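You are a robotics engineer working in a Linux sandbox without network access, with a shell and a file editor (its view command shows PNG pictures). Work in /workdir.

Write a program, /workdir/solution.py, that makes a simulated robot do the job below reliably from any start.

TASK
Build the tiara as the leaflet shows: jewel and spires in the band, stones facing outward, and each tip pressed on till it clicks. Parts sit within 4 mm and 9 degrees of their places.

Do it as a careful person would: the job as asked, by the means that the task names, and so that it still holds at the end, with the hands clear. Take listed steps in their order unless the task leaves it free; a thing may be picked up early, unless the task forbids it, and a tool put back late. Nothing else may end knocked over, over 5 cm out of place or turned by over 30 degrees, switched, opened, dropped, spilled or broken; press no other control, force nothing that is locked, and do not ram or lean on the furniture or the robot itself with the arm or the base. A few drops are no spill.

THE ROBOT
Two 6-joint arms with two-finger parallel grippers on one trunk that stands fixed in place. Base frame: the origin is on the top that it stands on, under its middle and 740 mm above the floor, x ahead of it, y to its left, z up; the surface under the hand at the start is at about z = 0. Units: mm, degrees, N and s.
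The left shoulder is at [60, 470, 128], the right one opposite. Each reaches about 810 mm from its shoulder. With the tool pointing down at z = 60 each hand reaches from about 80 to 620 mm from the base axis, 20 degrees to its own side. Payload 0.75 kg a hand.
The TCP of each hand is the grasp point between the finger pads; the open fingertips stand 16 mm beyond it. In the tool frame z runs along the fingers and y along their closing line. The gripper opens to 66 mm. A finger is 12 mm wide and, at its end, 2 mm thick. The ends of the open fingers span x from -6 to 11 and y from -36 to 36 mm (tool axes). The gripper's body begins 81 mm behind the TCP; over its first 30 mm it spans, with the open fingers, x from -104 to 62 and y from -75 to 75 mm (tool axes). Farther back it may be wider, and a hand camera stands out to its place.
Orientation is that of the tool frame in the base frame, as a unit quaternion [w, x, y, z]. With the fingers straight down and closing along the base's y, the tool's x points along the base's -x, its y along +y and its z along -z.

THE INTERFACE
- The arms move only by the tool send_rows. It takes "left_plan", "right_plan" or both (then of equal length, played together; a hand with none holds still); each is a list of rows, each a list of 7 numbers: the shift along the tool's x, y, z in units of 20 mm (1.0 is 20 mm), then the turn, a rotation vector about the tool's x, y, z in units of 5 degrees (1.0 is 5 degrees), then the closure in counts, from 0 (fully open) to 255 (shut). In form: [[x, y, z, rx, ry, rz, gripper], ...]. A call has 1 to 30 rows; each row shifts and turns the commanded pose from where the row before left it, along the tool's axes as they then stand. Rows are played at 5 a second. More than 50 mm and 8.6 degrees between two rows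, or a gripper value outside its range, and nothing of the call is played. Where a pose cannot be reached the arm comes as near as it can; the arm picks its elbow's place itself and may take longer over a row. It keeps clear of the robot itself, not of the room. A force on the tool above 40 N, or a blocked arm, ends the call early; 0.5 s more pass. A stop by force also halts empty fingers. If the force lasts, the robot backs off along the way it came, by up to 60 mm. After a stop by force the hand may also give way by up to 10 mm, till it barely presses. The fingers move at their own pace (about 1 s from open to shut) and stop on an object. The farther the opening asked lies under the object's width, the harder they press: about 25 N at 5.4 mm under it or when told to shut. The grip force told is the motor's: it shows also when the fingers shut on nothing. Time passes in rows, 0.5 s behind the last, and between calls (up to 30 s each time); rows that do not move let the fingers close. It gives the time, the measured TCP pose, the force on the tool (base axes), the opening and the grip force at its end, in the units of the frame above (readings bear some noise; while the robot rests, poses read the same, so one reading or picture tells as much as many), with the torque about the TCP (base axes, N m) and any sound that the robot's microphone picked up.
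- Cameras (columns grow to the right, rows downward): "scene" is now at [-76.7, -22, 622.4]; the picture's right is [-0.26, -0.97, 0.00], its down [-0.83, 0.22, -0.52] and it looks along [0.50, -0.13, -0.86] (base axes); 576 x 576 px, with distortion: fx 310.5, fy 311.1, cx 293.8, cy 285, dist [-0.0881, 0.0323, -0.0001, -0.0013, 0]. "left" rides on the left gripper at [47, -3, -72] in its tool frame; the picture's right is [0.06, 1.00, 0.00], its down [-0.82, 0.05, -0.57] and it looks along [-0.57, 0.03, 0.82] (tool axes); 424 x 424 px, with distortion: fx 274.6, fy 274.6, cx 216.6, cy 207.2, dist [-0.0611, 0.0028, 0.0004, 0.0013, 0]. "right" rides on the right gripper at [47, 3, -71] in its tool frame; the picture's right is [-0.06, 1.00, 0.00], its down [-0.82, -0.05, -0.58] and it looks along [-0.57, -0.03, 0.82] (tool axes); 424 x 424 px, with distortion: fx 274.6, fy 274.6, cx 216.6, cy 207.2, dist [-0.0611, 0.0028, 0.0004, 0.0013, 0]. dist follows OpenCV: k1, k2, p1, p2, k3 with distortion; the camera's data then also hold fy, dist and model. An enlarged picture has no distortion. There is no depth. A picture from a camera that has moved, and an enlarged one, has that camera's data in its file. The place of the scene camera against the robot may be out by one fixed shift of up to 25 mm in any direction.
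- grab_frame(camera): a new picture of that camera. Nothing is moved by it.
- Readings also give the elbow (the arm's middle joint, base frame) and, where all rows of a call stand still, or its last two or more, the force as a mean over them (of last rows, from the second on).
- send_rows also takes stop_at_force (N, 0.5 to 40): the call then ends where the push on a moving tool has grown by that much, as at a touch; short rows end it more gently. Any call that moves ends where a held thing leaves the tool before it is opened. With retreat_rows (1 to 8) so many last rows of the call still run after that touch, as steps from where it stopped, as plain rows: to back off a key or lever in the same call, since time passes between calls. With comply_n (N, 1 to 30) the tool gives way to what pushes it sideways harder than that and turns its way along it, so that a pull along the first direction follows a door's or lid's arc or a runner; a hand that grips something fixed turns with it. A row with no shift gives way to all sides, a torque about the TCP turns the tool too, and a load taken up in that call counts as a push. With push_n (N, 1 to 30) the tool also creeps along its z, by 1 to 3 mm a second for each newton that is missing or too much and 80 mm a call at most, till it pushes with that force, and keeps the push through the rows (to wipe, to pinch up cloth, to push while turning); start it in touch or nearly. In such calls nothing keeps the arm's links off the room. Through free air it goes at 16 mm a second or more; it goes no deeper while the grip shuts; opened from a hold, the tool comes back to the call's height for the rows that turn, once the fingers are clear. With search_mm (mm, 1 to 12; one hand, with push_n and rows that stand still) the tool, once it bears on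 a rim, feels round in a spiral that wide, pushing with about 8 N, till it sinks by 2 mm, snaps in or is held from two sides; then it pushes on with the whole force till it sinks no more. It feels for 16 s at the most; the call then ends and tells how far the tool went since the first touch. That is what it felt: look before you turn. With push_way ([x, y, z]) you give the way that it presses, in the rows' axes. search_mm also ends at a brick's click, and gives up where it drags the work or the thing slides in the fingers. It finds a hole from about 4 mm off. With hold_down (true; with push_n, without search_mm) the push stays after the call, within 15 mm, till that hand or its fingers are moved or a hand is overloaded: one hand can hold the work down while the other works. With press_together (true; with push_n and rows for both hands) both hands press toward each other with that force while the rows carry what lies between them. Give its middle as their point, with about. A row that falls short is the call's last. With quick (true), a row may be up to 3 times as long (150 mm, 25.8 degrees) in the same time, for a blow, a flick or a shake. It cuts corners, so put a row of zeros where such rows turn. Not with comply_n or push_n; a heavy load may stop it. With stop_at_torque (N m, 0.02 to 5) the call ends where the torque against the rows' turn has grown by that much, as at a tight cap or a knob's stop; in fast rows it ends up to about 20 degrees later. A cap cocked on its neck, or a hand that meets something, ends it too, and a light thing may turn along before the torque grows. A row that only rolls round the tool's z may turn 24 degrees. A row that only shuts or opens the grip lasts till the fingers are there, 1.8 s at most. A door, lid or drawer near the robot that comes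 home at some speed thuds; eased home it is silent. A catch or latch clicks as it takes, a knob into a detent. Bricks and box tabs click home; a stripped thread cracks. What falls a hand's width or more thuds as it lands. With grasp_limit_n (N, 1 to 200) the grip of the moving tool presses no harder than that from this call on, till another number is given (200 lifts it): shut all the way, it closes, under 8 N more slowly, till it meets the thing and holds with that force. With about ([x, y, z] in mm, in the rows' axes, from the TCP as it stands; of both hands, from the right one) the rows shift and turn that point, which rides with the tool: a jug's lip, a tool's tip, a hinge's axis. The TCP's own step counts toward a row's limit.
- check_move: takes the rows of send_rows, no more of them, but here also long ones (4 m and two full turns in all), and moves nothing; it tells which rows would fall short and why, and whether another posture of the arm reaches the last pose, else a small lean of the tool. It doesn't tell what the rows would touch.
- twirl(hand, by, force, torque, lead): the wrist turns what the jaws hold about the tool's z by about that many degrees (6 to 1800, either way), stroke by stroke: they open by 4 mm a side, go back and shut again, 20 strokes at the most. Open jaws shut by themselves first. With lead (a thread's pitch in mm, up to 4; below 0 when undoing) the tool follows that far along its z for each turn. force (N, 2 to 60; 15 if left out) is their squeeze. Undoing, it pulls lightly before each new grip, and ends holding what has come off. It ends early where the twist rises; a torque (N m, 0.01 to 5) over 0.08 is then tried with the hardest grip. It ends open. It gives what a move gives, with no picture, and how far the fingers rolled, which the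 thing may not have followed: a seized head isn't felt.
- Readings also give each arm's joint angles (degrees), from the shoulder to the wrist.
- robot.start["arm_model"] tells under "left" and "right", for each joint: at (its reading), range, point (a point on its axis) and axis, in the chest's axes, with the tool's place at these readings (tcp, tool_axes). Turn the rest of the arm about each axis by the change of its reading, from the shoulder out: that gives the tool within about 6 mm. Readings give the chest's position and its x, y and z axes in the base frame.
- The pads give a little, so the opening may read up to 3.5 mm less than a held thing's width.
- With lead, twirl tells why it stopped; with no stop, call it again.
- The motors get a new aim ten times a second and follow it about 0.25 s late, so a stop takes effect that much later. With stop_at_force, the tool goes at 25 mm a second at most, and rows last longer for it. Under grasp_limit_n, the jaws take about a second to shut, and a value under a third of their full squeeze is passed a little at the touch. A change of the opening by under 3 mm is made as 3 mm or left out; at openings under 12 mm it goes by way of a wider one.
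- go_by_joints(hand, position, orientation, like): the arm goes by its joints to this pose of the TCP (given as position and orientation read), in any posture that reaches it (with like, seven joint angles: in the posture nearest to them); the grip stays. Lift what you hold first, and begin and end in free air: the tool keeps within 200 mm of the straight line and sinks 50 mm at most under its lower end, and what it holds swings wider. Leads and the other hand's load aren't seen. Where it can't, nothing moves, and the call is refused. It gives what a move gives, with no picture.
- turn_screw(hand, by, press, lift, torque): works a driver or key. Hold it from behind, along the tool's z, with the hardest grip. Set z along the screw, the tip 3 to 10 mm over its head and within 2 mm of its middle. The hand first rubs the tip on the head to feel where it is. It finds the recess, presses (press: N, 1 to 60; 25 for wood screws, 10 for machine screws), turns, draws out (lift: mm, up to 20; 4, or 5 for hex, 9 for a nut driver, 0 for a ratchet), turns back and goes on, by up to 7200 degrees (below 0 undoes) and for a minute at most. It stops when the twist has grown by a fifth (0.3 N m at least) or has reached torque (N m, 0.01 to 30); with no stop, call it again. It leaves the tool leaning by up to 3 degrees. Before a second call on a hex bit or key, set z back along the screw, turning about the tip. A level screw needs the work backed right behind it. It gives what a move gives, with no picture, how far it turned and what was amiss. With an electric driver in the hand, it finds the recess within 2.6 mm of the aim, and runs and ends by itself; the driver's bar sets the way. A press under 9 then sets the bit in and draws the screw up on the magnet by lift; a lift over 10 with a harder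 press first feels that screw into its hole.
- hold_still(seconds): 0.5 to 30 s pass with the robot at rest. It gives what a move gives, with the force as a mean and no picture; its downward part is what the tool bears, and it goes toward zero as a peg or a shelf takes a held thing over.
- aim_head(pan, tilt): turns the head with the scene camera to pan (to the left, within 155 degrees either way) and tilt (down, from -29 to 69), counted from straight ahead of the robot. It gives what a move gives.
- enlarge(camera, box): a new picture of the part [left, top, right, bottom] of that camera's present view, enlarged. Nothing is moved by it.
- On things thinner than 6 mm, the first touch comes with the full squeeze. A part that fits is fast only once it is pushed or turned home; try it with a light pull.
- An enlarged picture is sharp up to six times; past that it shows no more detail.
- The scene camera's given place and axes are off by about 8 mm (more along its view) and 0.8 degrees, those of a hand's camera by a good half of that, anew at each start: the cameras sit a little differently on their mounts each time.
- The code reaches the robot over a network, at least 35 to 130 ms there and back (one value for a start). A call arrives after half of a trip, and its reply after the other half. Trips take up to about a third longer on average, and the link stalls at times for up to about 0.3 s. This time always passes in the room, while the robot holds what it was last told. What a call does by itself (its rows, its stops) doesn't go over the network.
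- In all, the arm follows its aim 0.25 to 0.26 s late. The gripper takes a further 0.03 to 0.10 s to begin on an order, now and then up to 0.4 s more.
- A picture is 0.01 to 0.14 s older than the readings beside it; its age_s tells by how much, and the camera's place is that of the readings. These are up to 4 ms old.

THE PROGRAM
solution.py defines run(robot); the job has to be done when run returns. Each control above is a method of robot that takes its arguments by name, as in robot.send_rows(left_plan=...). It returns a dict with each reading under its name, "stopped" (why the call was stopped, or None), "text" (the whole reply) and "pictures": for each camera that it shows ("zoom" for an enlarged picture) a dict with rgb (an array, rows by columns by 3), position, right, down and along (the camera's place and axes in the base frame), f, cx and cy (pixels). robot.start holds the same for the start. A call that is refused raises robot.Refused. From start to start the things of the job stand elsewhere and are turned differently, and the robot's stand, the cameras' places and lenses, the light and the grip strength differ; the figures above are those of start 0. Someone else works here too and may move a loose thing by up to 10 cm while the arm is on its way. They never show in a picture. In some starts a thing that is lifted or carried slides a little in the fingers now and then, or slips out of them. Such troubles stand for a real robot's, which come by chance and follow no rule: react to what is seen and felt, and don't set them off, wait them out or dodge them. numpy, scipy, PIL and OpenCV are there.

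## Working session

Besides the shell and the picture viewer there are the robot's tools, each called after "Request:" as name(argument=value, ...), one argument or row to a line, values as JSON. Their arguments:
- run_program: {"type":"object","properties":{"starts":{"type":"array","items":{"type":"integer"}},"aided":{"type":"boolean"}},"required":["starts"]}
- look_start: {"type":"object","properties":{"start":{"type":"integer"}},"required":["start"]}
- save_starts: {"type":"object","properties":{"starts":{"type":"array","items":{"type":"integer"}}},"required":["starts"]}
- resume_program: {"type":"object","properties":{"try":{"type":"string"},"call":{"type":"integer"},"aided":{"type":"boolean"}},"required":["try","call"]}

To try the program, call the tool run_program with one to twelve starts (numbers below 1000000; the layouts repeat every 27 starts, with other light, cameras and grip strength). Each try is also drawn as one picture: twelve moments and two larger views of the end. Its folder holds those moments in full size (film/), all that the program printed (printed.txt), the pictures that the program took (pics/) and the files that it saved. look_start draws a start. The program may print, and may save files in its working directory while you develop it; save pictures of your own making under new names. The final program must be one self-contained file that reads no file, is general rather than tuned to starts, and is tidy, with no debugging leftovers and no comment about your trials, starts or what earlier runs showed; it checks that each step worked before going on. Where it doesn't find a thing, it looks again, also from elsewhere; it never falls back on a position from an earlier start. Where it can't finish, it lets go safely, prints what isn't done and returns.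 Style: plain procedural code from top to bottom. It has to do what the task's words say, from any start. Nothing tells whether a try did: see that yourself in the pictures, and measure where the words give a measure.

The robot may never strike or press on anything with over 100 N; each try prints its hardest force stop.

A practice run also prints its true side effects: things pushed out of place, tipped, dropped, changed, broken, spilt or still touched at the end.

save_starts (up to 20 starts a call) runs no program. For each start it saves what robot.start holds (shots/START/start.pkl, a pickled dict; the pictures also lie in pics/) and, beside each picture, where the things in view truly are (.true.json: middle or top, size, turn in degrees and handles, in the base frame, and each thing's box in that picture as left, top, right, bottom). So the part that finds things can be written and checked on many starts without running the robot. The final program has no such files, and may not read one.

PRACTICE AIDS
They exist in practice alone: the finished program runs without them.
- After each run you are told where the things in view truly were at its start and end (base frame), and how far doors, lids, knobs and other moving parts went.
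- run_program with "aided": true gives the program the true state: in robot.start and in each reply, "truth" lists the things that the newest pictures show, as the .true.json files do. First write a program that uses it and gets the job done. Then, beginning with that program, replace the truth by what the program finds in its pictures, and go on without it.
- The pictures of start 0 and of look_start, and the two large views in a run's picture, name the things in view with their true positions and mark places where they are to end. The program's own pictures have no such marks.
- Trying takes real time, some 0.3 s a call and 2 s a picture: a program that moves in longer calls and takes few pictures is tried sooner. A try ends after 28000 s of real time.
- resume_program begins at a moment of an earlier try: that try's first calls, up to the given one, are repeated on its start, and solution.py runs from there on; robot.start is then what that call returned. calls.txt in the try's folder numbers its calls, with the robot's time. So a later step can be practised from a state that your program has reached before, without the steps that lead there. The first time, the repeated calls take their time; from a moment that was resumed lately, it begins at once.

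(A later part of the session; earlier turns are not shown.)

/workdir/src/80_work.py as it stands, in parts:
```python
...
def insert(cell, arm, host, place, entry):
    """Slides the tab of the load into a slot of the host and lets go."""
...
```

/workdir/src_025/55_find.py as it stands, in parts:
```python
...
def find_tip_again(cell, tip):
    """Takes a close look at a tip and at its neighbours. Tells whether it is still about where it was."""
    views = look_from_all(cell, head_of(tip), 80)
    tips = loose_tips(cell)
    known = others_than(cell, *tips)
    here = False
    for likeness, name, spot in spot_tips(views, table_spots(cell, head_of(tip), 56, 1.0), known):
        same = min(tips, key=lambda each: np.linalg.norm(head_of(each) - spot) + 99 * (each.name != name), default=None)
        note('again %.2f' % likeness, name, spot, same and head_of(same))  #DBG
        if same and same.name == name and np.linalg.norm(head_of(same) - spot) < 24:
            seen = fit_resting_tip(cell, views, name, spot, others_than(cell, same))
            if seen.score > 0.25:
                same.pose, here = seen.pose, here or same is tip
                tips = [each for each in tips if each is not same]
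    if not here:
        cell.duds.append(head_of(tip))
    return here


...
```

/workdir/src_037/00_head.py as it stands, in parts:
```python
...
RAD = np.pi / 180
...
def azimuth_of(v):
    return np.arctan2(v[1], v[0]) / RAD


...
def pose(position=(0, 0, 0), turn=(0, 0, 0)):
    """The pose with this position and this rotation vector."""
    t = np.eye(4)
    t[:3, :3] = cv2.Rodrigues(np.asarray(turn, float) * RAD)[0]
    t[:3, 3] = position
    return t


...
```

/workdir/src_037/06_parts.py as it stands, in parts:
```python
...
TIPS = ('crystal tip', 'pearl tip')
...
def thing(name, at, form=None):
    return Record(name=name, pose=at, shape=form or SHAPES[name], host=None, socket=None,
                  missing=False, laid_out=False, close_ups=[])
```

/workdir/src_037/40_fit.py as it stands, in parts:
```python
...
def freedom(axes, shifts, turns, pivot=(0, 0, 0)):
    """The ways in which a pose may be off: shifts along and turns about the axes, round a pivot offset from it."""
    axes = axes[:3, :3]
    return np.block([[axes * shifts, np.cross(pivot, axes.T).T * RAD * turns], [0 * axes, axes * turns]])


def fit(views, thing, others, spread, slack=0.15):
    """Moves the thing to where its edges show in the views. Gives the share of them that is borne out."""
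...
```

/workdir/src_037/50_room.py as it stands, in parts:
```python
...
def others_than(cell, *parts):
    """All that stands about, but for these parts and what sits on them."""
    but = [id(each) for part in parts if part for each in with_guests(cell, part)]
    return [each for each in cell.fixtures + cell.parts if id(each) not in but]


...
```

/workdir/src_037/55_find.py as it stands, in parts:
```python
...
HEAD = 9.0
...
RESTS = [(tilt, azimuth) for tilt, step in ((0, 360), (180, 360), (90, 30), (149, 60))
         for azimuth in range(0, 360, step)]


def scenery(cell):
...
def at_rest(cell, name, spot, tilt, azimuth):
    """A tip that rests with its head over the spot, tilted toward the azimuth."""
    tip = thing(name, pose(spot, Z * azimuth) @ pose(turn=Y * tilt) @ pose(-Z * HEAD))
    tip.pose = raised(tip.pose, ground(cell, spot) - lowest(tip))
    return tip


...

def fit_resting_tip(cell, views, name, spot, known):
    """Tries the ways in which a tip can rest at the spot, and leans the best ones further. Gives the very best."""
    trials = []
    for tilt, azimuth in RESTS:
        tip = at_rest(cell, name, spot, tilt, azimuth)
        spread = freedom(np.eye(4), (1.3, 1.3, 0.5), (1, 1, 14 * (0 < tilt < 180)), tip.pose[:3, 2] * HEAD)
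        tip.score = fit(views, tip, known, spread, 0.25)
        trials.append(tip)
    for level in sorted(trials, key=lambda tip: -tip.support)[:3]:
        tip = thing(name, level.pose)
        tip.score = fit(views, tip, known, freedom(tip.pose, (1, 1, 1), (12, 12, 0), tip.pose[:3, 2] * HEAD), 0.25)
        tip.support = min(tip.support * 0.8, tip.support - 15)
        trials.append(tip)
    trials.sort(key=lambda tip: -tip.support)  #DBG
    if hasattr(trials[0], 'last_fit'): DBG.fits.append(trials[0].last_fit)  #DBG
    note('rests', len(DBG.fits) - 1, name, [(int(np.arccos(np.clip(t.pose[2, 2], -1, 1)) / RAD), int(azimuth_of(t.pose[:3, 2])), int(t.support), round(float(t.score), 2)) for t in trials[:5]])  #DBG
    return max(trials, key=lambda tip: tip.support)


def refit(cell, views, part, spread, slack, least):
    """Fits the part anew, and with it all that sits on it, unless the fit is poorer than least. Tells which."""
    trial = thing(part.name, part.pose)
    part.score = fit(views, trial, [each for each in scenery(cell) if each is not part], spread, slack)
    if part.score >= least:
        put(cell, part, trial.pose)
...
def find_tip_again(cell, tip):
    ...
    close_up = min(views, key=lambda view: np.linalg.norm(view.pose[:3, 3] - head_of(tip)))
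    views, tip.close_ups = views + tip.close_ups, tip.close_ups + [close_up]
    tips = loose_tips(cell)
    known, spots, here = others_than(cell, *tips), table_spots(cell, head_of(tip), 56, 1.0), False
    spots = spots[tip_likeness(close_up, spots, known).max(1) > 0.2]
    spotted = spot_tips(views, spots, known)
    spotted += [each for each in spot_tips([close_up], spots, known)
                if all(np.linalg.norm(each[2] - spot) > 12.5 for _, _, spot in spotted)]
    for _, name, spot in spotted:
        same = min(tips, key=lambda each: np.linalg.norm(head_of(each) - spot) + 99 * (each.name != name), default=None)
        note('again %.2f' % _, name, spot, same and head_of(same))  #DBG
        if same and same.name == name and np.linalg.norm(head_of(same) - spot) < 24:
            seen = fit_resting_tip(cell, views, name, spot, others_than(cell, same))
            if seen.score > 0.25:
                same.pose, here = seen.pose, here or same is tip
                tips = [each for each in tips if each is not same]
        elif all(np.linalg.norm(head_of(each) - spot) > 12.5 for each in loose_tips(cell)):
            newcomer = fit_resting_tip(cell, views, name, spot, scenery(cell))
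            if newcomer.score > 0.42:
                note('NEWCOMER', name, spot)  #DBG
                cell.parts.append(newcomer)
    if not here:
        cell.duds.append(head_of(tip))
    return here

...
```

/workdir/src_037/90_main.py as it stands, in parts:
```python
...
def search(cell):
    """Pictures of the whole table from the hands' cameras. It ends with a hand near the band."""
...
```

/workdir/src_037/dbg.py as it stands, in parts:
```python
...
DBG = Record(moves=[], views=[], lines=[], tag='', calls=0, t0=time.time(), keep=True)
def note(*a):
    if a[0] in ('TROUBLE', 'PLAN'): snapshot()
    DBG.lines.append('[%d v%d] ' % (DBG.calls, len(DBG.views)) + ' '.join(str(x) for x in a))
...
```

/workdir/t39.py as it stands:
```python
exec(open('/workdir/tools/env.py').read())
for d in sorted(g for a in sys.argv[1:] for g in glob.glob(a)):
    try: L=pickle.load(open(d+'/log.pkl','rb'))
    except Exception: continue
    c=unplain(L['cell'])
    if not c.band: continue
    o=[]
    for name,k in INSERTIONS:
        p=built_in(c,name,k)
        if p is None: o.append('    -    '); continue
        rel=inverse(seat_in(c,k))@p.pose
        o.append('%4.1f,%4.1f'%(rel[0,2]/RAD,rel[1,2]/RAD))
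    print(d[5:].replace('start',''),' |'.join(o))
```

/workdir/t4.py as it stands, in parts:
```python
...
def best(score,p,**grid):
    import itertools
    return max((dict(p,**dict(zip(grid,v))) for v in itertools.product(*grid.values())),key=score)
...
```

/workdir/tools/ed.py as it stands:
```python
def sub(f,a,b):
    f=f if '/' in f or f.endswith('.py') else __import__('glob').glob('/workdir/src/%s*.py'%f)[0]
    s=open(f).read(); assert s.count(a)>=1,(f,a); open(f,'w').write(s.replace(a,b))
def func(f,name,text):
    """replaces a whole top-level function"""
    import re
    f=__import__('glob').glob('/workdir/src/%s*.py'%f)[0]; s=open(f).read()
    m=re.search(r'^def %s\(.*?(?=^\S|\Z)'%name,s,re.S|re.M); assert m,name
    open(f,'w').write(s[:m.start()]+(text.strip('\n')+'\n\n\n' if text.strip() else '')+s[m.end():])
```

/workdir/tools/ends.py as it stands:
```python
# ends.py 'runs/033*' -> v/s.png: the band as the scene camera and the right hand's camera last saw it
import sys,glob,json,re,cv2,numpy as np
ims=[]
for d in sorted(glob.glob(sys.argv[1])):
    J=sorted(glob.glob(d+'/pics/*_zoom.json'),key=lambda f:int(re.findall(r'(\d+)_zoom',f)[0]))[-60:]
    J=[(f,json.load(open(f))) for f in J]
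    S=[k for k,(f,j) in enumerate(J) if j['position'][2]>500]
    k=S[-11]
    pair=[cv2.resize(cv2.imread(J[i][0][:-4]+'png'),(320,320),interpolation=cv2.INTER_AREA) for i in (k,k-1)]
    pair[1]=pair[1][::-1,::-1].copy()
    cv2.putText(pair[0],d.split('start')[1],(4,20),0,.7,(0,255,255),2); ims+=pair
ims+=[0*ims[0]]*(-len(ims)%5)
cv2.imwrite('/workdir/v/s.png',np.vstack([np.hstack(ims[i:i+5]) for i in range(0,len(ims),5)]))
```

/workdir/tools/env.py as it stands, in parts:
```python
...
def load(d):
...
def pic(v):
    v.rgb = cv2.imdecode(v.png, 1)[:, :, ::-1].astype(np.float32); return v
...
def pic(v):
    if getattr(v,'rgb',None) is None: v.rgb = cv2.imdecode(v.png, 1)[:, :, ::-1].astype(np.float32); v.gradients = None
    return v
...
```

View /workdir/v/s.png

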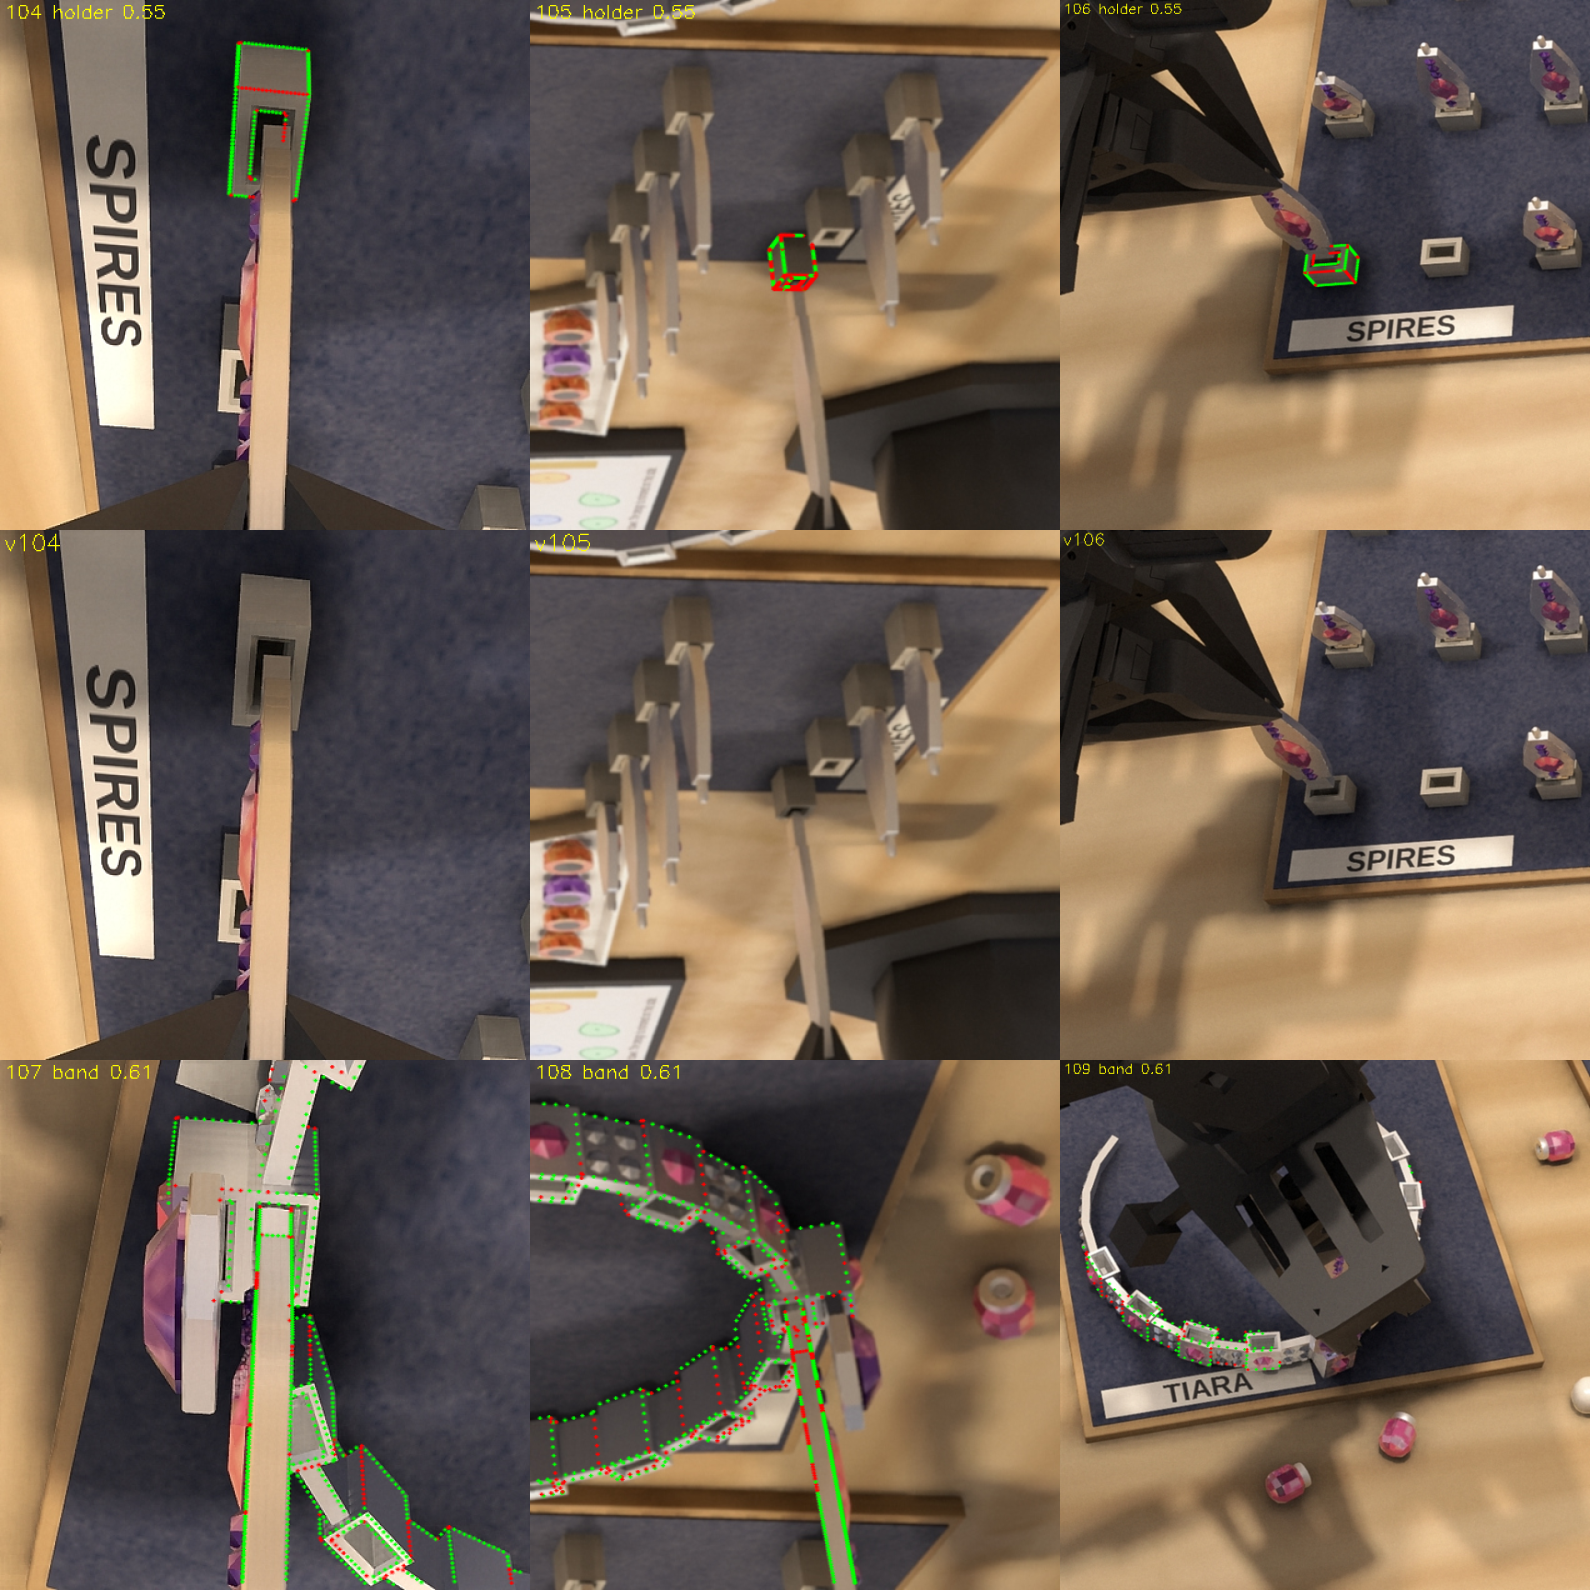

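```bash
cd /workdir; export OMP_NUM_THREADS=1; cp -r src src_042; cat tools/ed.py; python - <<'E'
import sys; sys.path.insert(0,'tools')
from ed import *
sub('55',"""         for azimuth in range(0, 360, step)]
""","""         for azimuth in range(0, 360, step)]
PROPPED_RESTS = list(product((66, 114), range(0, 360, 30)))
""")
func('55','fit_resting_tip','''def fit_resting_tip(cell, views, name, spot, known):
    """Tries the ways in which a tip can rest at the spot, and leans the best ones further. Gives the very best.

    Where none of the usual ways fits well, the tip may be propped on something.
    """
    trials = []
    for tilt, azimuth in RESTS + PROPPED_RESTS:
        if len(trials) == len(RESTS) and max(trials, key=lambda tip: tip.support).score > 0.35:
            break
        tip = at_rest(cell, name, spot, tilt, azimuth)
        spread = freedom(np.eye(4), (1.3, 1.3, 0.5), (1, 1, 14 * (0 < tilt < 180)), tip.pose[:3, 2] * HEAD)
        tip.score = fit(views, tip, known, spread, 0.25)
        tip.support -= 20 * ((tilt, azimuth) in PROPPED_RESTS)
        trials.append(tip)
    for level in sorted(trials, key=lambda tip: -tip.support)[:3]:
        tip = thing(name, level.pose)
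        tip.score = fit(views, tip, known, freedom(tip.pose, (1, 1, 1), (12, 12, 0), tip.pose[:3, 2] * HEAD), 0.25)
        tip.support = min(tip.support * 0.8, tip.support - 15)
        trials.append(tip)
    trials.sort(key=lambda tip: -tip.support)  #DBG
    if hasattr(trials[0], 'last_fit'): DBG.fits.append(trials[0].last_fit)  #DBG
    note('rests', len(DBG.fits) - 1, name, [(int(np.arccos(np.clip(t.pose[2, 2], -1, 1)) / RAD), int(azimuth_of(t.pose[:3, 2])), int(t.support), round(float(t.score), 2)) for t in trials[:5]])  #DBG
    return max(trials, key=lambda tip: tip.support)
''')
E
cat > t66.py <<'E'
# re-run the poor resting-tip fits of a run with the present code
exec(open('/workdir/tools/env.py').read())
import re
DBG.keep=False
d=sys.argv[1]; cell,V,M=load(d)
L=open(d+'/notes.txt').read().split('\n')
for k,l in enumerate(L):
    m=re.search(r'rests (\d+) (\w+ tip) \[\((-?\d+), (-?\d+), (-?\d+), ([\d.]+)\)',l)
    if not m or float(m.group(6))>0.38: continue
    close='again' in L[k-1]
    src=L[k-1] if close else L[k+1]
    if not ('again' in src or ' tip 0' in src): continue
    like=float(re.search(r'(?:again|tip) ([\d.]+)',src).group(1))
    spot=np.array([float(x) for x in re.search(r'tip \[([^\]]*)\]',src).group(1).split()])
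    F=cell.fits[int(m.group(1))]; views=[]
    for i,P in zip(F['views'],F['poses']):
        v=pic(V[i]); v.pose=P; views.append(v)
    known=cell.fixtures+[p for p in cell.parts if p.name not in TIPS or p.socket is not None]
    t0=time.time(); t=fit_resting_tip(cell,views,m.group(2),spot,known)
    new=(int(np.arccos(np.clip(t.pose[2,2],-1,1))/RAD),int(azimuth_of(t.pose[:3,2])),int(t.support),round(float(t.score),2))
    print(d[-3:],m.group(1),'close' if close else 'far  ',like,m.group(2)[0],spot[:2].round(),'old',m.group(3,4,5,6),'new',new,'%.1fs'%(time.time()-t0),flush=True)
    for v in views: v.rgb=None; v.gradients=None
E
nproc; for d in runs/041_start106 runs/042*; do python t66.py $d > /tmp/o_$(basename $d).txt 2>&1 & done; wait; cat /tmp/o_04[12]*.txt > /tmp/all.txt; wc -l /tmp/all.txt; grep close /tmp/all.txt | tr -d "'" | cut -c1-120
```

```text
def sub(f,a,b):
    f=f if '/' in f or f.endswith('.py') else __import__('glob').glob('/workdir/src/%s*.py'%f)[0]
    s=open(f).read(); assert s.count(a)>=1,(f,a); open(f,'w').write(s.replace(a,b))
def func(f,name,text):
    """replaces a whole top-level function"""
    import re
    f=__import__('glob').glob('/workdir/src/%s*.py'%f)[0]; s=open(f).read()
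    m=re.search(r'^def %s\(.*?(?=^\S|\Z)'%name,s,re.S|re.M); assert m,name
    open(f,'w').write(s[:m.start()]+(text.strip('\n')+'\n\n\n' if text.strip() else '')+s[m.end():])
1
136 /tmp/all.txt
106 496 close 0.8 c [ 255. -276.] old (90, 120, 11, 0.28) new (113, -54, 68, 0.45) 2.5s
106 497 close 0.94 c [ 255. -274.] old (95, -53, 7, 0.31) new (112, -54, 75, 0.51) 3.4s
106 498 close 0.94 c [ 254. -274.] old (90, -57, 27, 0.3) new (113, -54, 115, 0.51) 4.0s
106 520 close 0.81 c [ 255. -276.] old (90, 132, 11, 0.29) new (113, -54, 76, 0.48) 1.8s
106 522 close 0.95 c [ 254. -275.] old (90, -55, 21, 0.28) new (113, -54, 102, 0.45) 2.8s
106 523 close 0.91 c [ 255. -275.] old (91, -56, 73, 0.33) new (113, -54, 179, 0.48) 3.6s
117 340 close 0.87 c [ 442. -465.] old (89, -127, 64, 0.37) new (89, -127, 64, 0.37) 3.5s
118 387 close 0.43 p [ 169. -329.] old (89, -179, 19, 0.3) new (89, -179, 19, 0.3) 6.5s
118 398 close 0.78 c [ 274. -411.] old (90, -63, 69, 0.37) new (90, -63, 75, 0.39) 2.4s
118 422 close 0.84 c [ 319. -416.] old (90, -119, 66, 0.37) new (90, -119, 65, 0.37) 2.5s
118 423 close 0.86 c [ 319. -417.] old (90, -119, 83, 0.37) new (90, -119, 81, 0.37) 3.1s
118 450 close 0.3 p [ 172. -255.] old (67, 1, 0, 0.31) new (67, 1, 0, 0.31) 5.6s
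119 308 close 0.76 c [ 217. -380.] old (90, -33, 45, 0.37) new (90, -32, 43, 0.37) 2.6s
119 309 close 0.35 p [ 218. -365.] old (88, 179, 9, 0.28) new (88, 179, 10, 0.28) 5.2s
119 332 close 0.79 c [ 302. -526.] old (90, -98, 55, 0.34) new (90, -98, 64, 0.36) 2.6s
122 367 close 0.9 c [ 369. -290.] old (89, -93, -17, 0.2) new (89, -93, -17, 0.2) 11.0s
133 447 close 0.83 c [ 255. -275.] old (12, -140, 9, 0.35) new (113, -54, 74, 0.47) 6.5s
133 449 close 0.85 c [ 256. -275.] old (1, -164, 35, 0.33) new (113, -54, 176, 0.5) 8.9s
133 473 close 0.83 c [ 255. -275.] old (0, 171, 9, 0.29) new (113, -54, 80, 0.48) 4.0s
133 475 close 0.85 c [ 255. -275.] old (1, -153, 32, 0.32) new (113, -55, 170, 0.49) 4.6s
133 476 close 0.87 c [ 256. -275.] old (89, -60, 31, 0.28) new (113, -55, 188, 0.47) 5.7s
133 542 close 0.92 c [ 427. -395.] old (89, 20, 63, 0.36) new (89, 20, 64, 0.36) 0.9s
133 565 close 0.89 c [ 256. -276.] old (89, -56, 28, 0.32) new (113, -54, 75, 0.5) 1.9s
133 566 close 0.91 c [ 256. -275.] old (89, -58, 49, 0.34) new (112, -54, 100, 0.48) 2.9s
```

```bash
cd /workdir; grep far /tmp/all.txt | tr -d "'(),[]" | awk '{ if ($9!=$14 || ($17-$12)>0.03) print }' | cut -c1-120; echo; grep "^122 367" /tmp/all.txt; grep -B3 -A4 "rests 367" runs/042_start122/notes.txt | cut -c1-190
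```

```text
106 324 far   0.73 c  254. -277. old 89 -61 -11 0.23 new 112 92 70 0.4 8.9s
106 328 far   0.47 c  270. -232. old 90 61 11 0.32 new 113 98 20 0.36 10.8s
106 359 far   0.32 p 218. -80. old 89 -88 24 0.3 new 64 0 56 0.44 7.2s
106 360 far   0.32 p  220. -302. old 89 -88 -13 0.22 new 65 0 6 0.31 4.8s
106 363 far   0.31 p 288. 126. old 85 -179 0 0.28 new 59 -1 63 0.4 3.9s
106 365 far   0.36 p 220. -84. old 89 -89 21 0.3 new 64 0 56 0.44 4.4s
106 366 far   0.33 p 218. -97. old 89 92 20 0.31 new 65 1 53 0.48 2.9s
106 367 far   0.31 p  218. -128. old 89 -93 -6 0.23 new 65 1 26 0.37 4.0s
106 368 far   0.3 p  218. -110. old 85 92 20 0.32 new 65 1 45 0.43 2.6s
106 370 far   0.4 c  539. -121. old 147 162 6 0.26 new 148 164 7 0.26 1.8s
106 375 far   0.98 c  254. -272. old 90 -59 11 0.27 new 111 -53 75 0.4 2.2s
106 382 far   0.3 p  222. -385. old 78 0 29 0.35 new 79 1 29 0.35 2.1s
106 451 far   0.73 c  254. -277. old 90 -59 -18 0.22 new 112 92 71 0.4 2.0s
106 454 far   0.32 p 281. 128. old 149 -14 0 0.25 new 106 -89 78 0.52 1.4s
106 455 far   0.31 p  220. -302. old 90 94 6 0.26 new 64 1 182 0.62 2.1s
106 513 far   0.73 c  254. -277. old 90 -61 -17 0.22 new 112 92 73 0.41 1.6s
106 517 far   0.32 p  220. -302. old 90 94 6 0.26 new 64 1 182 0.62 1.2s
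106 518 far   0.32 p 281. 128. old 149 -14 0 0.25 new 106 -89 79 0.52 0.9s
116 138 far   0.32 p 144. -24. old 90 -92 11 0.34 new 110 177 26 0.47 4.7s
116 140 far   0.3 p  160. -253. old 89 92 13 0.28 new 66 0 157 0.57 8.3s
116 396 far   0.32 p 186. 198. old 90 3 -4 0.24 new 110 -92 102 0.6 5.6s
116 397 far   0.32 p  160. -252. old 89 92 13 0.28 new 112 179 122 0.51 6.1s
117 138 far   0.31 p  200. -378. old 0 161 0 0.25 new 113 -178 111 0.49 8.4s
117 306 far   0.31 p  200. -378. old 0 161 0 0.25 new 113 -178 110 0.49 5.8s
118 372 far   0.31 p  166. -250. old 0 69 4 0.26 new 112 -179 120 0.5 6.0s
118 374 far   0.3 p 122. 158. old 149 -56 6 0.28 new 107 178 31 0.5 2.9s
119 137 far   0.32 p  212. -430. old 89 92 10 0.27 new 64 0 195 0.64 8.0s
119 138 far   0.31 p  214. -356. old 90 92 5 0.26 new 64 0 159 0.58 7.6s
119 139 far   0.31 p  216. -133. old 87 -91 42 0.34 new 64 0 147 0.55 7.0s
119 305 far   0.32 p  214. -356. old 90 92 6 0.27 new 64 0 162 0.58 4.6s
119 306 far   0.31 p  212. -430. old 89 92 10 0.27 new 64 0 194 0.64 3.7s
120 137 far   0.32 p  220. -298. old 1 133 0 0.25 new 65 4 172 0.6 8.6s
120 138 far   0.31 p  221. -326. old 90 96 13 0.3 new 65 5 92 0.55 5.9s
120 139 far   0.3 p  226. -373. old 90 97 -3 0.24 new 65 5 191 0.64 6.6s
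120 304 far   0.32 p  220. -298. old 1 134 -1 0.25 new 65 4 172 0.6 5.8s
120 305 far   0.31 p  221. -326. old 148 57 13 0.28 new 65 5 92 0.55 3.6s
120 453 far   0.32 p  220. -298. old 1 135 -1 0.25 new 65 4 173 0.6 4.8s
120 477 far   0.32 c  252. -163. old 90 -76 -14 0.15 new 148 -119 -8 0.17 4.5s
120 478 far   0.32 p  220. -298. old 89 179 -39 0.17 new 65 3 -1 0.29 2.3s
120 479 far   0.3 p  226. -374. old 92 94 -27 0.22 new 65 5 6 0.31 2.7s
120 491 far   0.48 c  512. -235. old 145 -12 -20 0.24 new 146 -12 -19 0.24 2.3s
120 494 far   0.38 p  222. -301. old 96 -86 -4 0.27 new 65 4 -2 0.29 2.3s
120 495 far   0.32 p  228. -378. old 89 101 -45 0.15 new 65 5 31 0.35 2.3s
120 503 far   0.31 p  227. -362. old 84 1 -51 0.18 new 65 4 1 0.3 2.2s
120 676 far   0.33 p  220. -298. old 1 134 0 0.25 new 65 4 172 0.6 2.1s
120 678 far   0.31 p  215. -102. old 89 -179 -10 0.21 new 63 0 141 0.63 3.1s
121 315 far   0.34 p  220. -156. old 90 89 21 0.32 new 62 -3 100 0.59 9.1s
123 370 far   0.31 p 224. 113. old 79 92 32 0.37 new 60 0 84 0.53 6.1s
123 371 far   0.3 p  156. -102. old 90 93 5 0.27 new 66 0 49 0.5 7.7s
124 137 far   0.33 p  215. -258. old 89 93 18 0.29 new 64 0 164 0.59 8.4s
124 138 far   0.31 p 210. 156. old 149 -48 39 0.35 new 65 -3 110 0.61 4.9s
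124 139 far   0.3 p 210. 188. old 89 0 -3 0.24 new 65 -4 116 0.63 4.4s
124 378 far   0.32 p 202. 113. old 89 -96 -2 0.25 new 65 -3 182 0.62 4.3s
124 380 far   0.3 p 204. 190. old 0 173 0 0.25 new 65 -4 116 0.62 3.2s
133 137 far   0.33 p 292. 132. old 89 -91 -9 0.21 new 107 -90 76 0.52 6.2s
133 138 far   0.32 p  222. -378. old 90 94 0 0.25 new 64 1 155 0.56 8.1s
133 299 far   0.77 c  256. -277. old 89 95 -14 0.2 new 112 92 48 0.42 5.4s
133 402 far   0.77 c  254. -277. old 90 -61 -7 0.23 new 112 92 57 0.45 4.3s
133 407 far   0.31 p 282. 130. old 90 -93 3 0.27 new 61 0 31 0.51 2.5s
133 464 far   0.78 c  254. -277. old 90 -61 -11 0.22 new 110 91 61 0.44 2.9s
133 469 far   0.33 p 282. 130. old 90 -93 3 0.28 new 61 0 31 0.5 1.5s
133 470 far   0.31 p  221. -302. old 90 94 5 0.26 new 64 1 166 0.59 2.0s
133 471 far   0.31 p  221. -376. old 90 95 0 0.25 new 64 1 155 0.56 2.4s
133 490 far   0.77 c  254. -277. old 90 62 -12 0.21 new 110 91 59 0.44 1.6s
133 495 far   0.34 p 282. 130. old 90 -93 3 0.27 new 61 0 31 0.5 0.8s
133 496 far   0.31 p  221. -376. old 90 95 0 0.25 new 64 1 154 0.56 1.9s
133 497 far   0.3 p  221. -302. old 90 94 5 0.26 new 64 1 166 0.59 1.7s
133 511 far   0.77 c  254. -277. old 89 -61 21 0.29 new 111 -54 71 0.39 2.2s
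133 516 far   0.34 p 282. 130. old 85 -179 14 0.34 new 89 -179 13 0.29 1.6s
133 517 far   0.31 p  221. -376. old 81 0 -25 0.23 new 63 1 1 0.29 1.9s
133 518 far   0.3 p  221. -302. old 89 -87 -13 0.22 new 63 0 4 0.29 2.0s
133 522 far   0.32 p  218. -157. old 66 0 11 0.32 new 62 0 49 0.42 1.8s
133 523 far   0.31 p  218. -112. old 89 -91 14 0.29 new 64 0 33 0.39 1.8s
133 524 far   0.3 p 218. -82. old 88 -90 26 0.33 new 63 0 59 0.48 1.7s
133 526 far   0.35 p  221. -157. old 73 -178 -5 0.3 new 62 0 49 0.42 1.8s
133 527 far   0.92 c  256. -274. old 90 -58 22 0.29 new 112 -53 72 0.4 1.5s
133 530 far   0.34 p  221. -306. old 0 -147 -34 0.14 new 65 0 11 0.32 1.3s
133 531 far   0.31 c  202. -426. old 92 -177 13 0.31 new 93 -176 11 0.31 1.4s
133 532 far   0.96 c  254. -272. old 102 -56 28 0.33 new 113 -53 72 0.4 1.7s

122 367 close 0.9 c [ 369. -290.] old ('89', '-93', '-17', '0.2') new (89, -93, -17, 0.2) 11.0s
[835 v408] SITS True [ 0.79 -0.39  0.15 -0.32 -0.35 -0.4 ]
[835 v408] PLAN crystal tip right ease 3.5 opening 24 lean [30, 29] [ 367.62 -280.17   17.48] [ 288.39 -395.91   25.1 ]
[843 v411] again 0.90 crystal tip [ 368.64 -290.13   16.  ] [ 367.64 -280.13    8.48]
[843 v411] rests 367 crystal tip [(89, -93, -17, 0.2), (83, -92, -24, 0.22), (90, 178, -26, 0.14), (142, 88, -32, 0.19), (149, 73, -33, 0.14)]
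[843 v411] again 0.41 crystal tip [ 364.64 -278.13    8.  ] [ 367.64 -280.13    8.48]
[843 v411] rests 368 crystal tip [(179, 17, 124, 0.55), (179, 23, 100, 0.55), (0, -163, 34, 0.37), (8, -89, 29, 0.4), (89, -101, -1, 0.25)]
[846 v411] home_in 1 [ 0.32 -0.72  0.22]
[847 v411] at grasp err [0.54 0.56 0.52 0.22 0.12 0.05] F [2.7 0.6 5. ] w 23.8 0.1 q [  15.   10.  127.   46.   45. -111.]
```

```bash
cd /workdir; export OMP_NUM_THREADS=1; cp src_042/55_find.py src/55_find.py; python - <<'E'
import sys; sys.path.insert(0,'tools')
from ed import *
sub('55',"""         for azimuth in range(0, 360, step)]
""","""         for azimuth in range(0, 360, step)]
PROPPED_RESTS = list(product((66, 114), range(0, 360, 30)))
""")
sub('55','def fit_resting_tip(cell, views, name, spot, known):','def fit_resting_tip(cell, views, name, spot, known, rests=RESTS):')
sub('55','    for tilt, azimuth in RESTS:\n','    for tilt, azimuth in rests:\n')
sub('55','    for _, name, spot in spotted:\n','    for likeness, name, spot in spotted:\n')
sub('55',"note('again %.2f' % _,","note('again %.2f' % likeness,")
sub('55',"""            seen = fit_resting_tip(cell, views, name, spot, others_than(cell, same))
""","""            seen = fit_resting_tip(cell, views, name, spot, others_than(cell, same))
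            if likeness > 0.6 and seen.score < 0.36:
                leaning = fit_resting_tip(cell, views, name, spot, others_than(cell, same), PROPPED_RESTS)
                seen = leaning if leaning.support > max(seen.support, 0) * 1.25 + 20 else seen
""")
E
diff src_042/55_find.py src/55_find.py
python - <<'E'
s=open('t66.py').read()
s=s.replace("if not m or float(m.group(6))>0.38: continue","if not m or float(m.group(6))>=0.36: continue")
s=s.replace("    spot=np","    if not close or like<=0.6: continue\n    spot=np")
s=s.replace("t=fit_resting_tip(cell,views,m.group(2),spot,known)","t=fit_resting_tip(cell,views,m.group(2),spot,known,PROPPED_RESTS)")
s=s.replace("'%.1fs'%(time.time()-t0)","'TAKEN' if t.support>max(int(m.group(5)),0)*1.25+20 else ''")
s=s.replace("d=sys.argv[1]; cell,V,M=load(d)\nL=open(d+'/notes.txt').read().split('\\n')","d=sys.argv[1]; L=open(d+'/notes.txt').read().split('\\n'); cell,V,M=load(d)")
open('t66.py','w').write(s)
E
for d in runs/041_start106 runs/042* runs/035* runs/034* runs/033*; do [ -f $d/log.pkl ] && python t66.py $d 2>&1 | tail -12; done | tr -d "'" | cut -c1-120
```

```text
8a9
> PROPPED_RESTS = list(product((66, 114), range(0, 360, 30)))
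86c87
< def fit_resting_tip(cell, views, name, spot, known):
---
> def fit_resting_tip(cell, views, name, spot, known, rests=RESTS):
89c90
<     for tilt, azimuth in RESTS:
---
>     for tilt, azimuth in rests:
363c364
<     for _, name, spot in spotted:
---
>     for likeness, name, spot in spotted:
365c366
<         note('again %.2f' % _, name, spot, same and head_of(same))  #DBG
---
>         note('again %.2f' % likeness, name, spot, same and head_of(same))  #DBG
367a369,371
>             if likeness > 0.6 and seen.score < 0.36:
>                 leaning = fit_resting_tip(cell, views, name, spot, others_than(cell, same), PROPPED_RESTS)
>                 seen = leaning if leaning.support > max(seen.support, 0) * 1.25 + 20 else seen
106 496 close 0.8 c [ 255. -276.] old (90, 120, 11, 0.28) new (113, -54, 86, 0.46) TAKEN
106 497 close 0.94 c [ 255. -274.] old (95, -53, 7, 0.31) new (113, -54, 95, 0.51) TAKEN
106 498 close 0.94 c [ 254. -274.] old (90, -57, 27, 0.3) new (113, -54, 135, 0.51) TAKEN
106 520 close 0.81 c [ 255. -276.] old (90, 132, 11, 0.29) new (113, -54, 92, 0.47) TAKEN
106 522 close 0.95 c [ 254. -275.] old (90, -55, 21, 0.28) new (113, -54, 122, 0.45) TAKEN
106 523 close 0.91 c [ 255. -275.] old (91, -56, 73, 0.33) new (113, -54, 199, 0.48) TAKEN
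119 332 close 0.79 c [ 302. -526.] old (90, -98, 55, 0.34) new (66, 86, 2, 0.26) 
122 367 close 0.9 c [ 369. -290.] old (89, -93, -17, 0.2) new (113, -92, -20, 0.18) 
133 447 close 0.83 c [ 255. -275.] old (12, -140, 9, 0.35) new (113, -54, 91, 0.46) TAKEN
133 449 close 0.85 c [ 256. -275.] old (1, -164, 35, 0.33) new (113, -54, 196, 0.5) TAKEN
133 473 close 0.83 c [ 255. -275.] old (0, 171, 9, 0.29) new (113, -54, 100, 0.48) TAKEN
133 475 close 0.85 c [ 255. -275.] old (1, -153, 32, 0.32) new (113, -55, 190, 0.49) TAKEN
133 476 close 0.87 c [ 256. -275.] old (89, -60, 31, 0.28) new (113, -55, 208, 0.47) TAKEN
133 565 close 0.89 c [ 256. -276.] old (89, -56, 28, 0.32) new (113, -54, 95, 0.5) TAKEN
133 566 close 0.91 c [ 256. -275.] old (89, -58, 49, 0.34) new (112, -54, 120, 0.48) TAKEN
t92 407 close 0.82 c [ 301. -525.] old (90, -98, 65, 0.35) new (65, 92, 27, 0.32) 
t95 361 close 0.87 c [ 366. -292.] old (0, 149, -29, 0.13) new (66, -88, -4, 0.23) 
t99 335 close 0.92 c [ 325. -501.] old (89, 51, 30, 0.32) new (82, 52, 7, 0.3) 
t82 303 close 0.84 c [ 356. -438.] old (90, -28, 54, 0.34) new (65, 146, 23, 0.3) 
t82 328 close 0.91 c [ 357. -438.] old (90, -29, 60, 0.35) new (66, 144, 10, 0.27) 
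t72 326 close 0.86 c [ 325. -501.] old (89, 52, 41, 0.35) new (93, 52, 21, 0.34) 
t73 298 close 0.87 c [ 122. -219.] old (90, 177, 21, 0.31) new (66, 94, -3, 0.24) 
t73 334 close 0.95 c [ 276. -426.] old (90, 115, 28, 0.35) new (95, 119, 20, 0.37) 
t73 346 close 0.94 c [ 277. -422.] old (90, 119, 29, 0.35) new (95, 119, 17, 0.36) 
t74 366 close 0.9 c [ 412. -181.] old (89, 104, 15, 0.35) new (65, -74, 11, 0.32) 
t79 337 close 0.85 c [ 255. -276.] old (90, -56, 30, 0.33) new (113, -54, 95, 0.51) TAKEN
```

```bash
cd /workdir; export OMP_NUM_THREADS=1; grep -B5 "TROUBLE" runs/042_start122/notes.txt | cut -c1-190; grep -A40 "TROUBLE" runs/042_start122/notes.txt | grep " tip 0" | cut -c1-100 | head -3; awk '/TROUBLE/{c=1} c' runs/042_start122/notes.txt | grep "\] tip " | head -8 | cut -c1-100; python t39.py 'runs/042*' 2>&1 | tail -12 | cut -c1-200; python tools/ends.py 'runs/042*'
```

```text
[597 v299] rests 299 pearl tip [(90, -140, 117, 0.52), (90, -138, 96, 0.48), (93, -138, 88, 0.51), (93, -138, 87, 0.51), (89, 135, 86, 0.45)]
[597 v299] tip 0.75 0.85 pearl tip [ 411.5 -391.    16. ]
[597 v299] rests 300 pearl tip [(0, -27, 119, 0.53), (154, -39, 102, 0.45), (150, -52, 100, 0.4), (67, 149, 99, 0.64), (18, -59, 90, 0.5)]
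[597 v299] tip 0.71 0.80 pearl tip [ 462.5 -376.     8. ]
[597 v299] PLAN crystal tip right ease 3.6 opening 24 lean [37, 51] [ 487.36 -321.89    7.12] [ 265.95 -188.86   93.36]
[604 v302] TROUBLE the crystal tip is not where it was
[666 v360] tip 0.98 0.96 crystal tip [ 207.5 -470.5    8. ]
[666 v360] tip 0.96 1.02 crystal tip [ 531.5 -382.     8. ]
[666 v360] tip 0.95 1.00 crystal tip [ 152. -115.    8.]
[666 v360] tip 0.98 0.96 crystal tip [ 207.5 -470.5    8. ]
[666 v360] tip 0.96 1.02 crystal tip [ 531.5 -382.     8. ]
[666 v360] tip 0.95 1.00 crystal tip [ 152. -115.    8.]
[666 v360] tip 0.94 0.99 crystal tip [ 440.  -311.5    8. ]
[666 v360] tip 0.87 1.21 pearl tip [ 273.5 -320.5   16. ]
[666 v360] tip 0.82 1.07 pearl tip [ 249.5 -518.5    8. ]
[666 v360] tip 0.80 0.92 crystal tip [ 365.  -278.5    8. ]
[666 v360] tip 0.73 0.83 pearl tip [ 411.5 -391.    16. ]
042_116  1.3, 0.3 |-0.2,-0.0 |-0.0,-0.0 |-0.1, 0.1 | 0.1, 0.2 |-0.2, 0.2 |-0.9,-0.3 |-0.7,-0.1 |-0.6, 1.1 |-0.1, 0.3
042_117 -0.5,-1.1 | 0.0,-0.1 |-0.1, 0.2 |-0.2, 0.3 | 0.3, 0.2 | 0.3,-0.4 | 0.7, 0.0 | 0.6,-0.3 |-1.3,-0.1 | 0.1, 0.5
042_118 -0.2,-1.2 |-0.0, 0.1 |-0.0, 0.2 |-0.3, 0.3 |-0.1,-0.0 |-0.5,-0.2 | 0.3, 0.0 | 0.4,-0.2 |-0.6,-0.5 | 0.7,-0.0
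042_119 -0.4,-1.7 |-0.0,-0.4 |-0.2,-0.0 |-0.6, 0.3 | 0.0, 0.1 | 0.0,-0.2 | 0.7,-0.1 | 0.3,-0.4 |-0.8,-0.6 | 0.8,-0.8
042_120  0.1,-0.1 | 0.8,-0.0 | 0.4,-0.2 | 0.5, 0.2 | 0.6,-0.2 | 0.5, 0.2 | 0.2,-0.3 | 0.3, 0.5 |-0.8,-0.3 | 0.5, 0.2
042_121 -1.3, 0.5 |-0.0,-0.3 | 0.6, 0.4 |-0.2,-0.2 |-0.4,-0.4 |-0.6, 0.2 |-0.9,-0.3 | 0.4,-0.5 |-0.6, 0.0 | 0.4,-0.2
042_122 -0.7,-0.1 |-0.1,-0.3 | 0.1,-0.1 | 0.5,-0.3 |-0.5,-0.6 |-0.1, 0.1 |-0.5, 0.2 | 0.4,-0.0 |-0.2, 0.0 | 0.2, 0.1
042_123  0.9,-1.0 | 0.3,-0.1 | 0.3,-0.0 | 0.2, 0.3 | 0.8, 0.4 |-0.2, 0.1 |-0.6,-0.6 | 0.4,-0.5 |-0.2, 0.3 | 0.7, 0.0
042_124  0.2,-1.1 | 0.0,-0.2 | 0.3,-0.1 | 0.3, 0.5 |-0.4,-0.5 |-1.0, 0.5 |-1.3,-0.1 | 0.4,-0.0 |-0.4, 0.2 | 0.6, 0.2
042_133 -0.7, 0.3 | 0.3,-0.1 | 0.4,-0.3 | 0.3, 0.1 |-0.3,-0.1 | 0.5, 0.2 | 0.1,-0.3 |-0.3, 1.0 | 0.0,-0.3 | 0.0, 0.7
```

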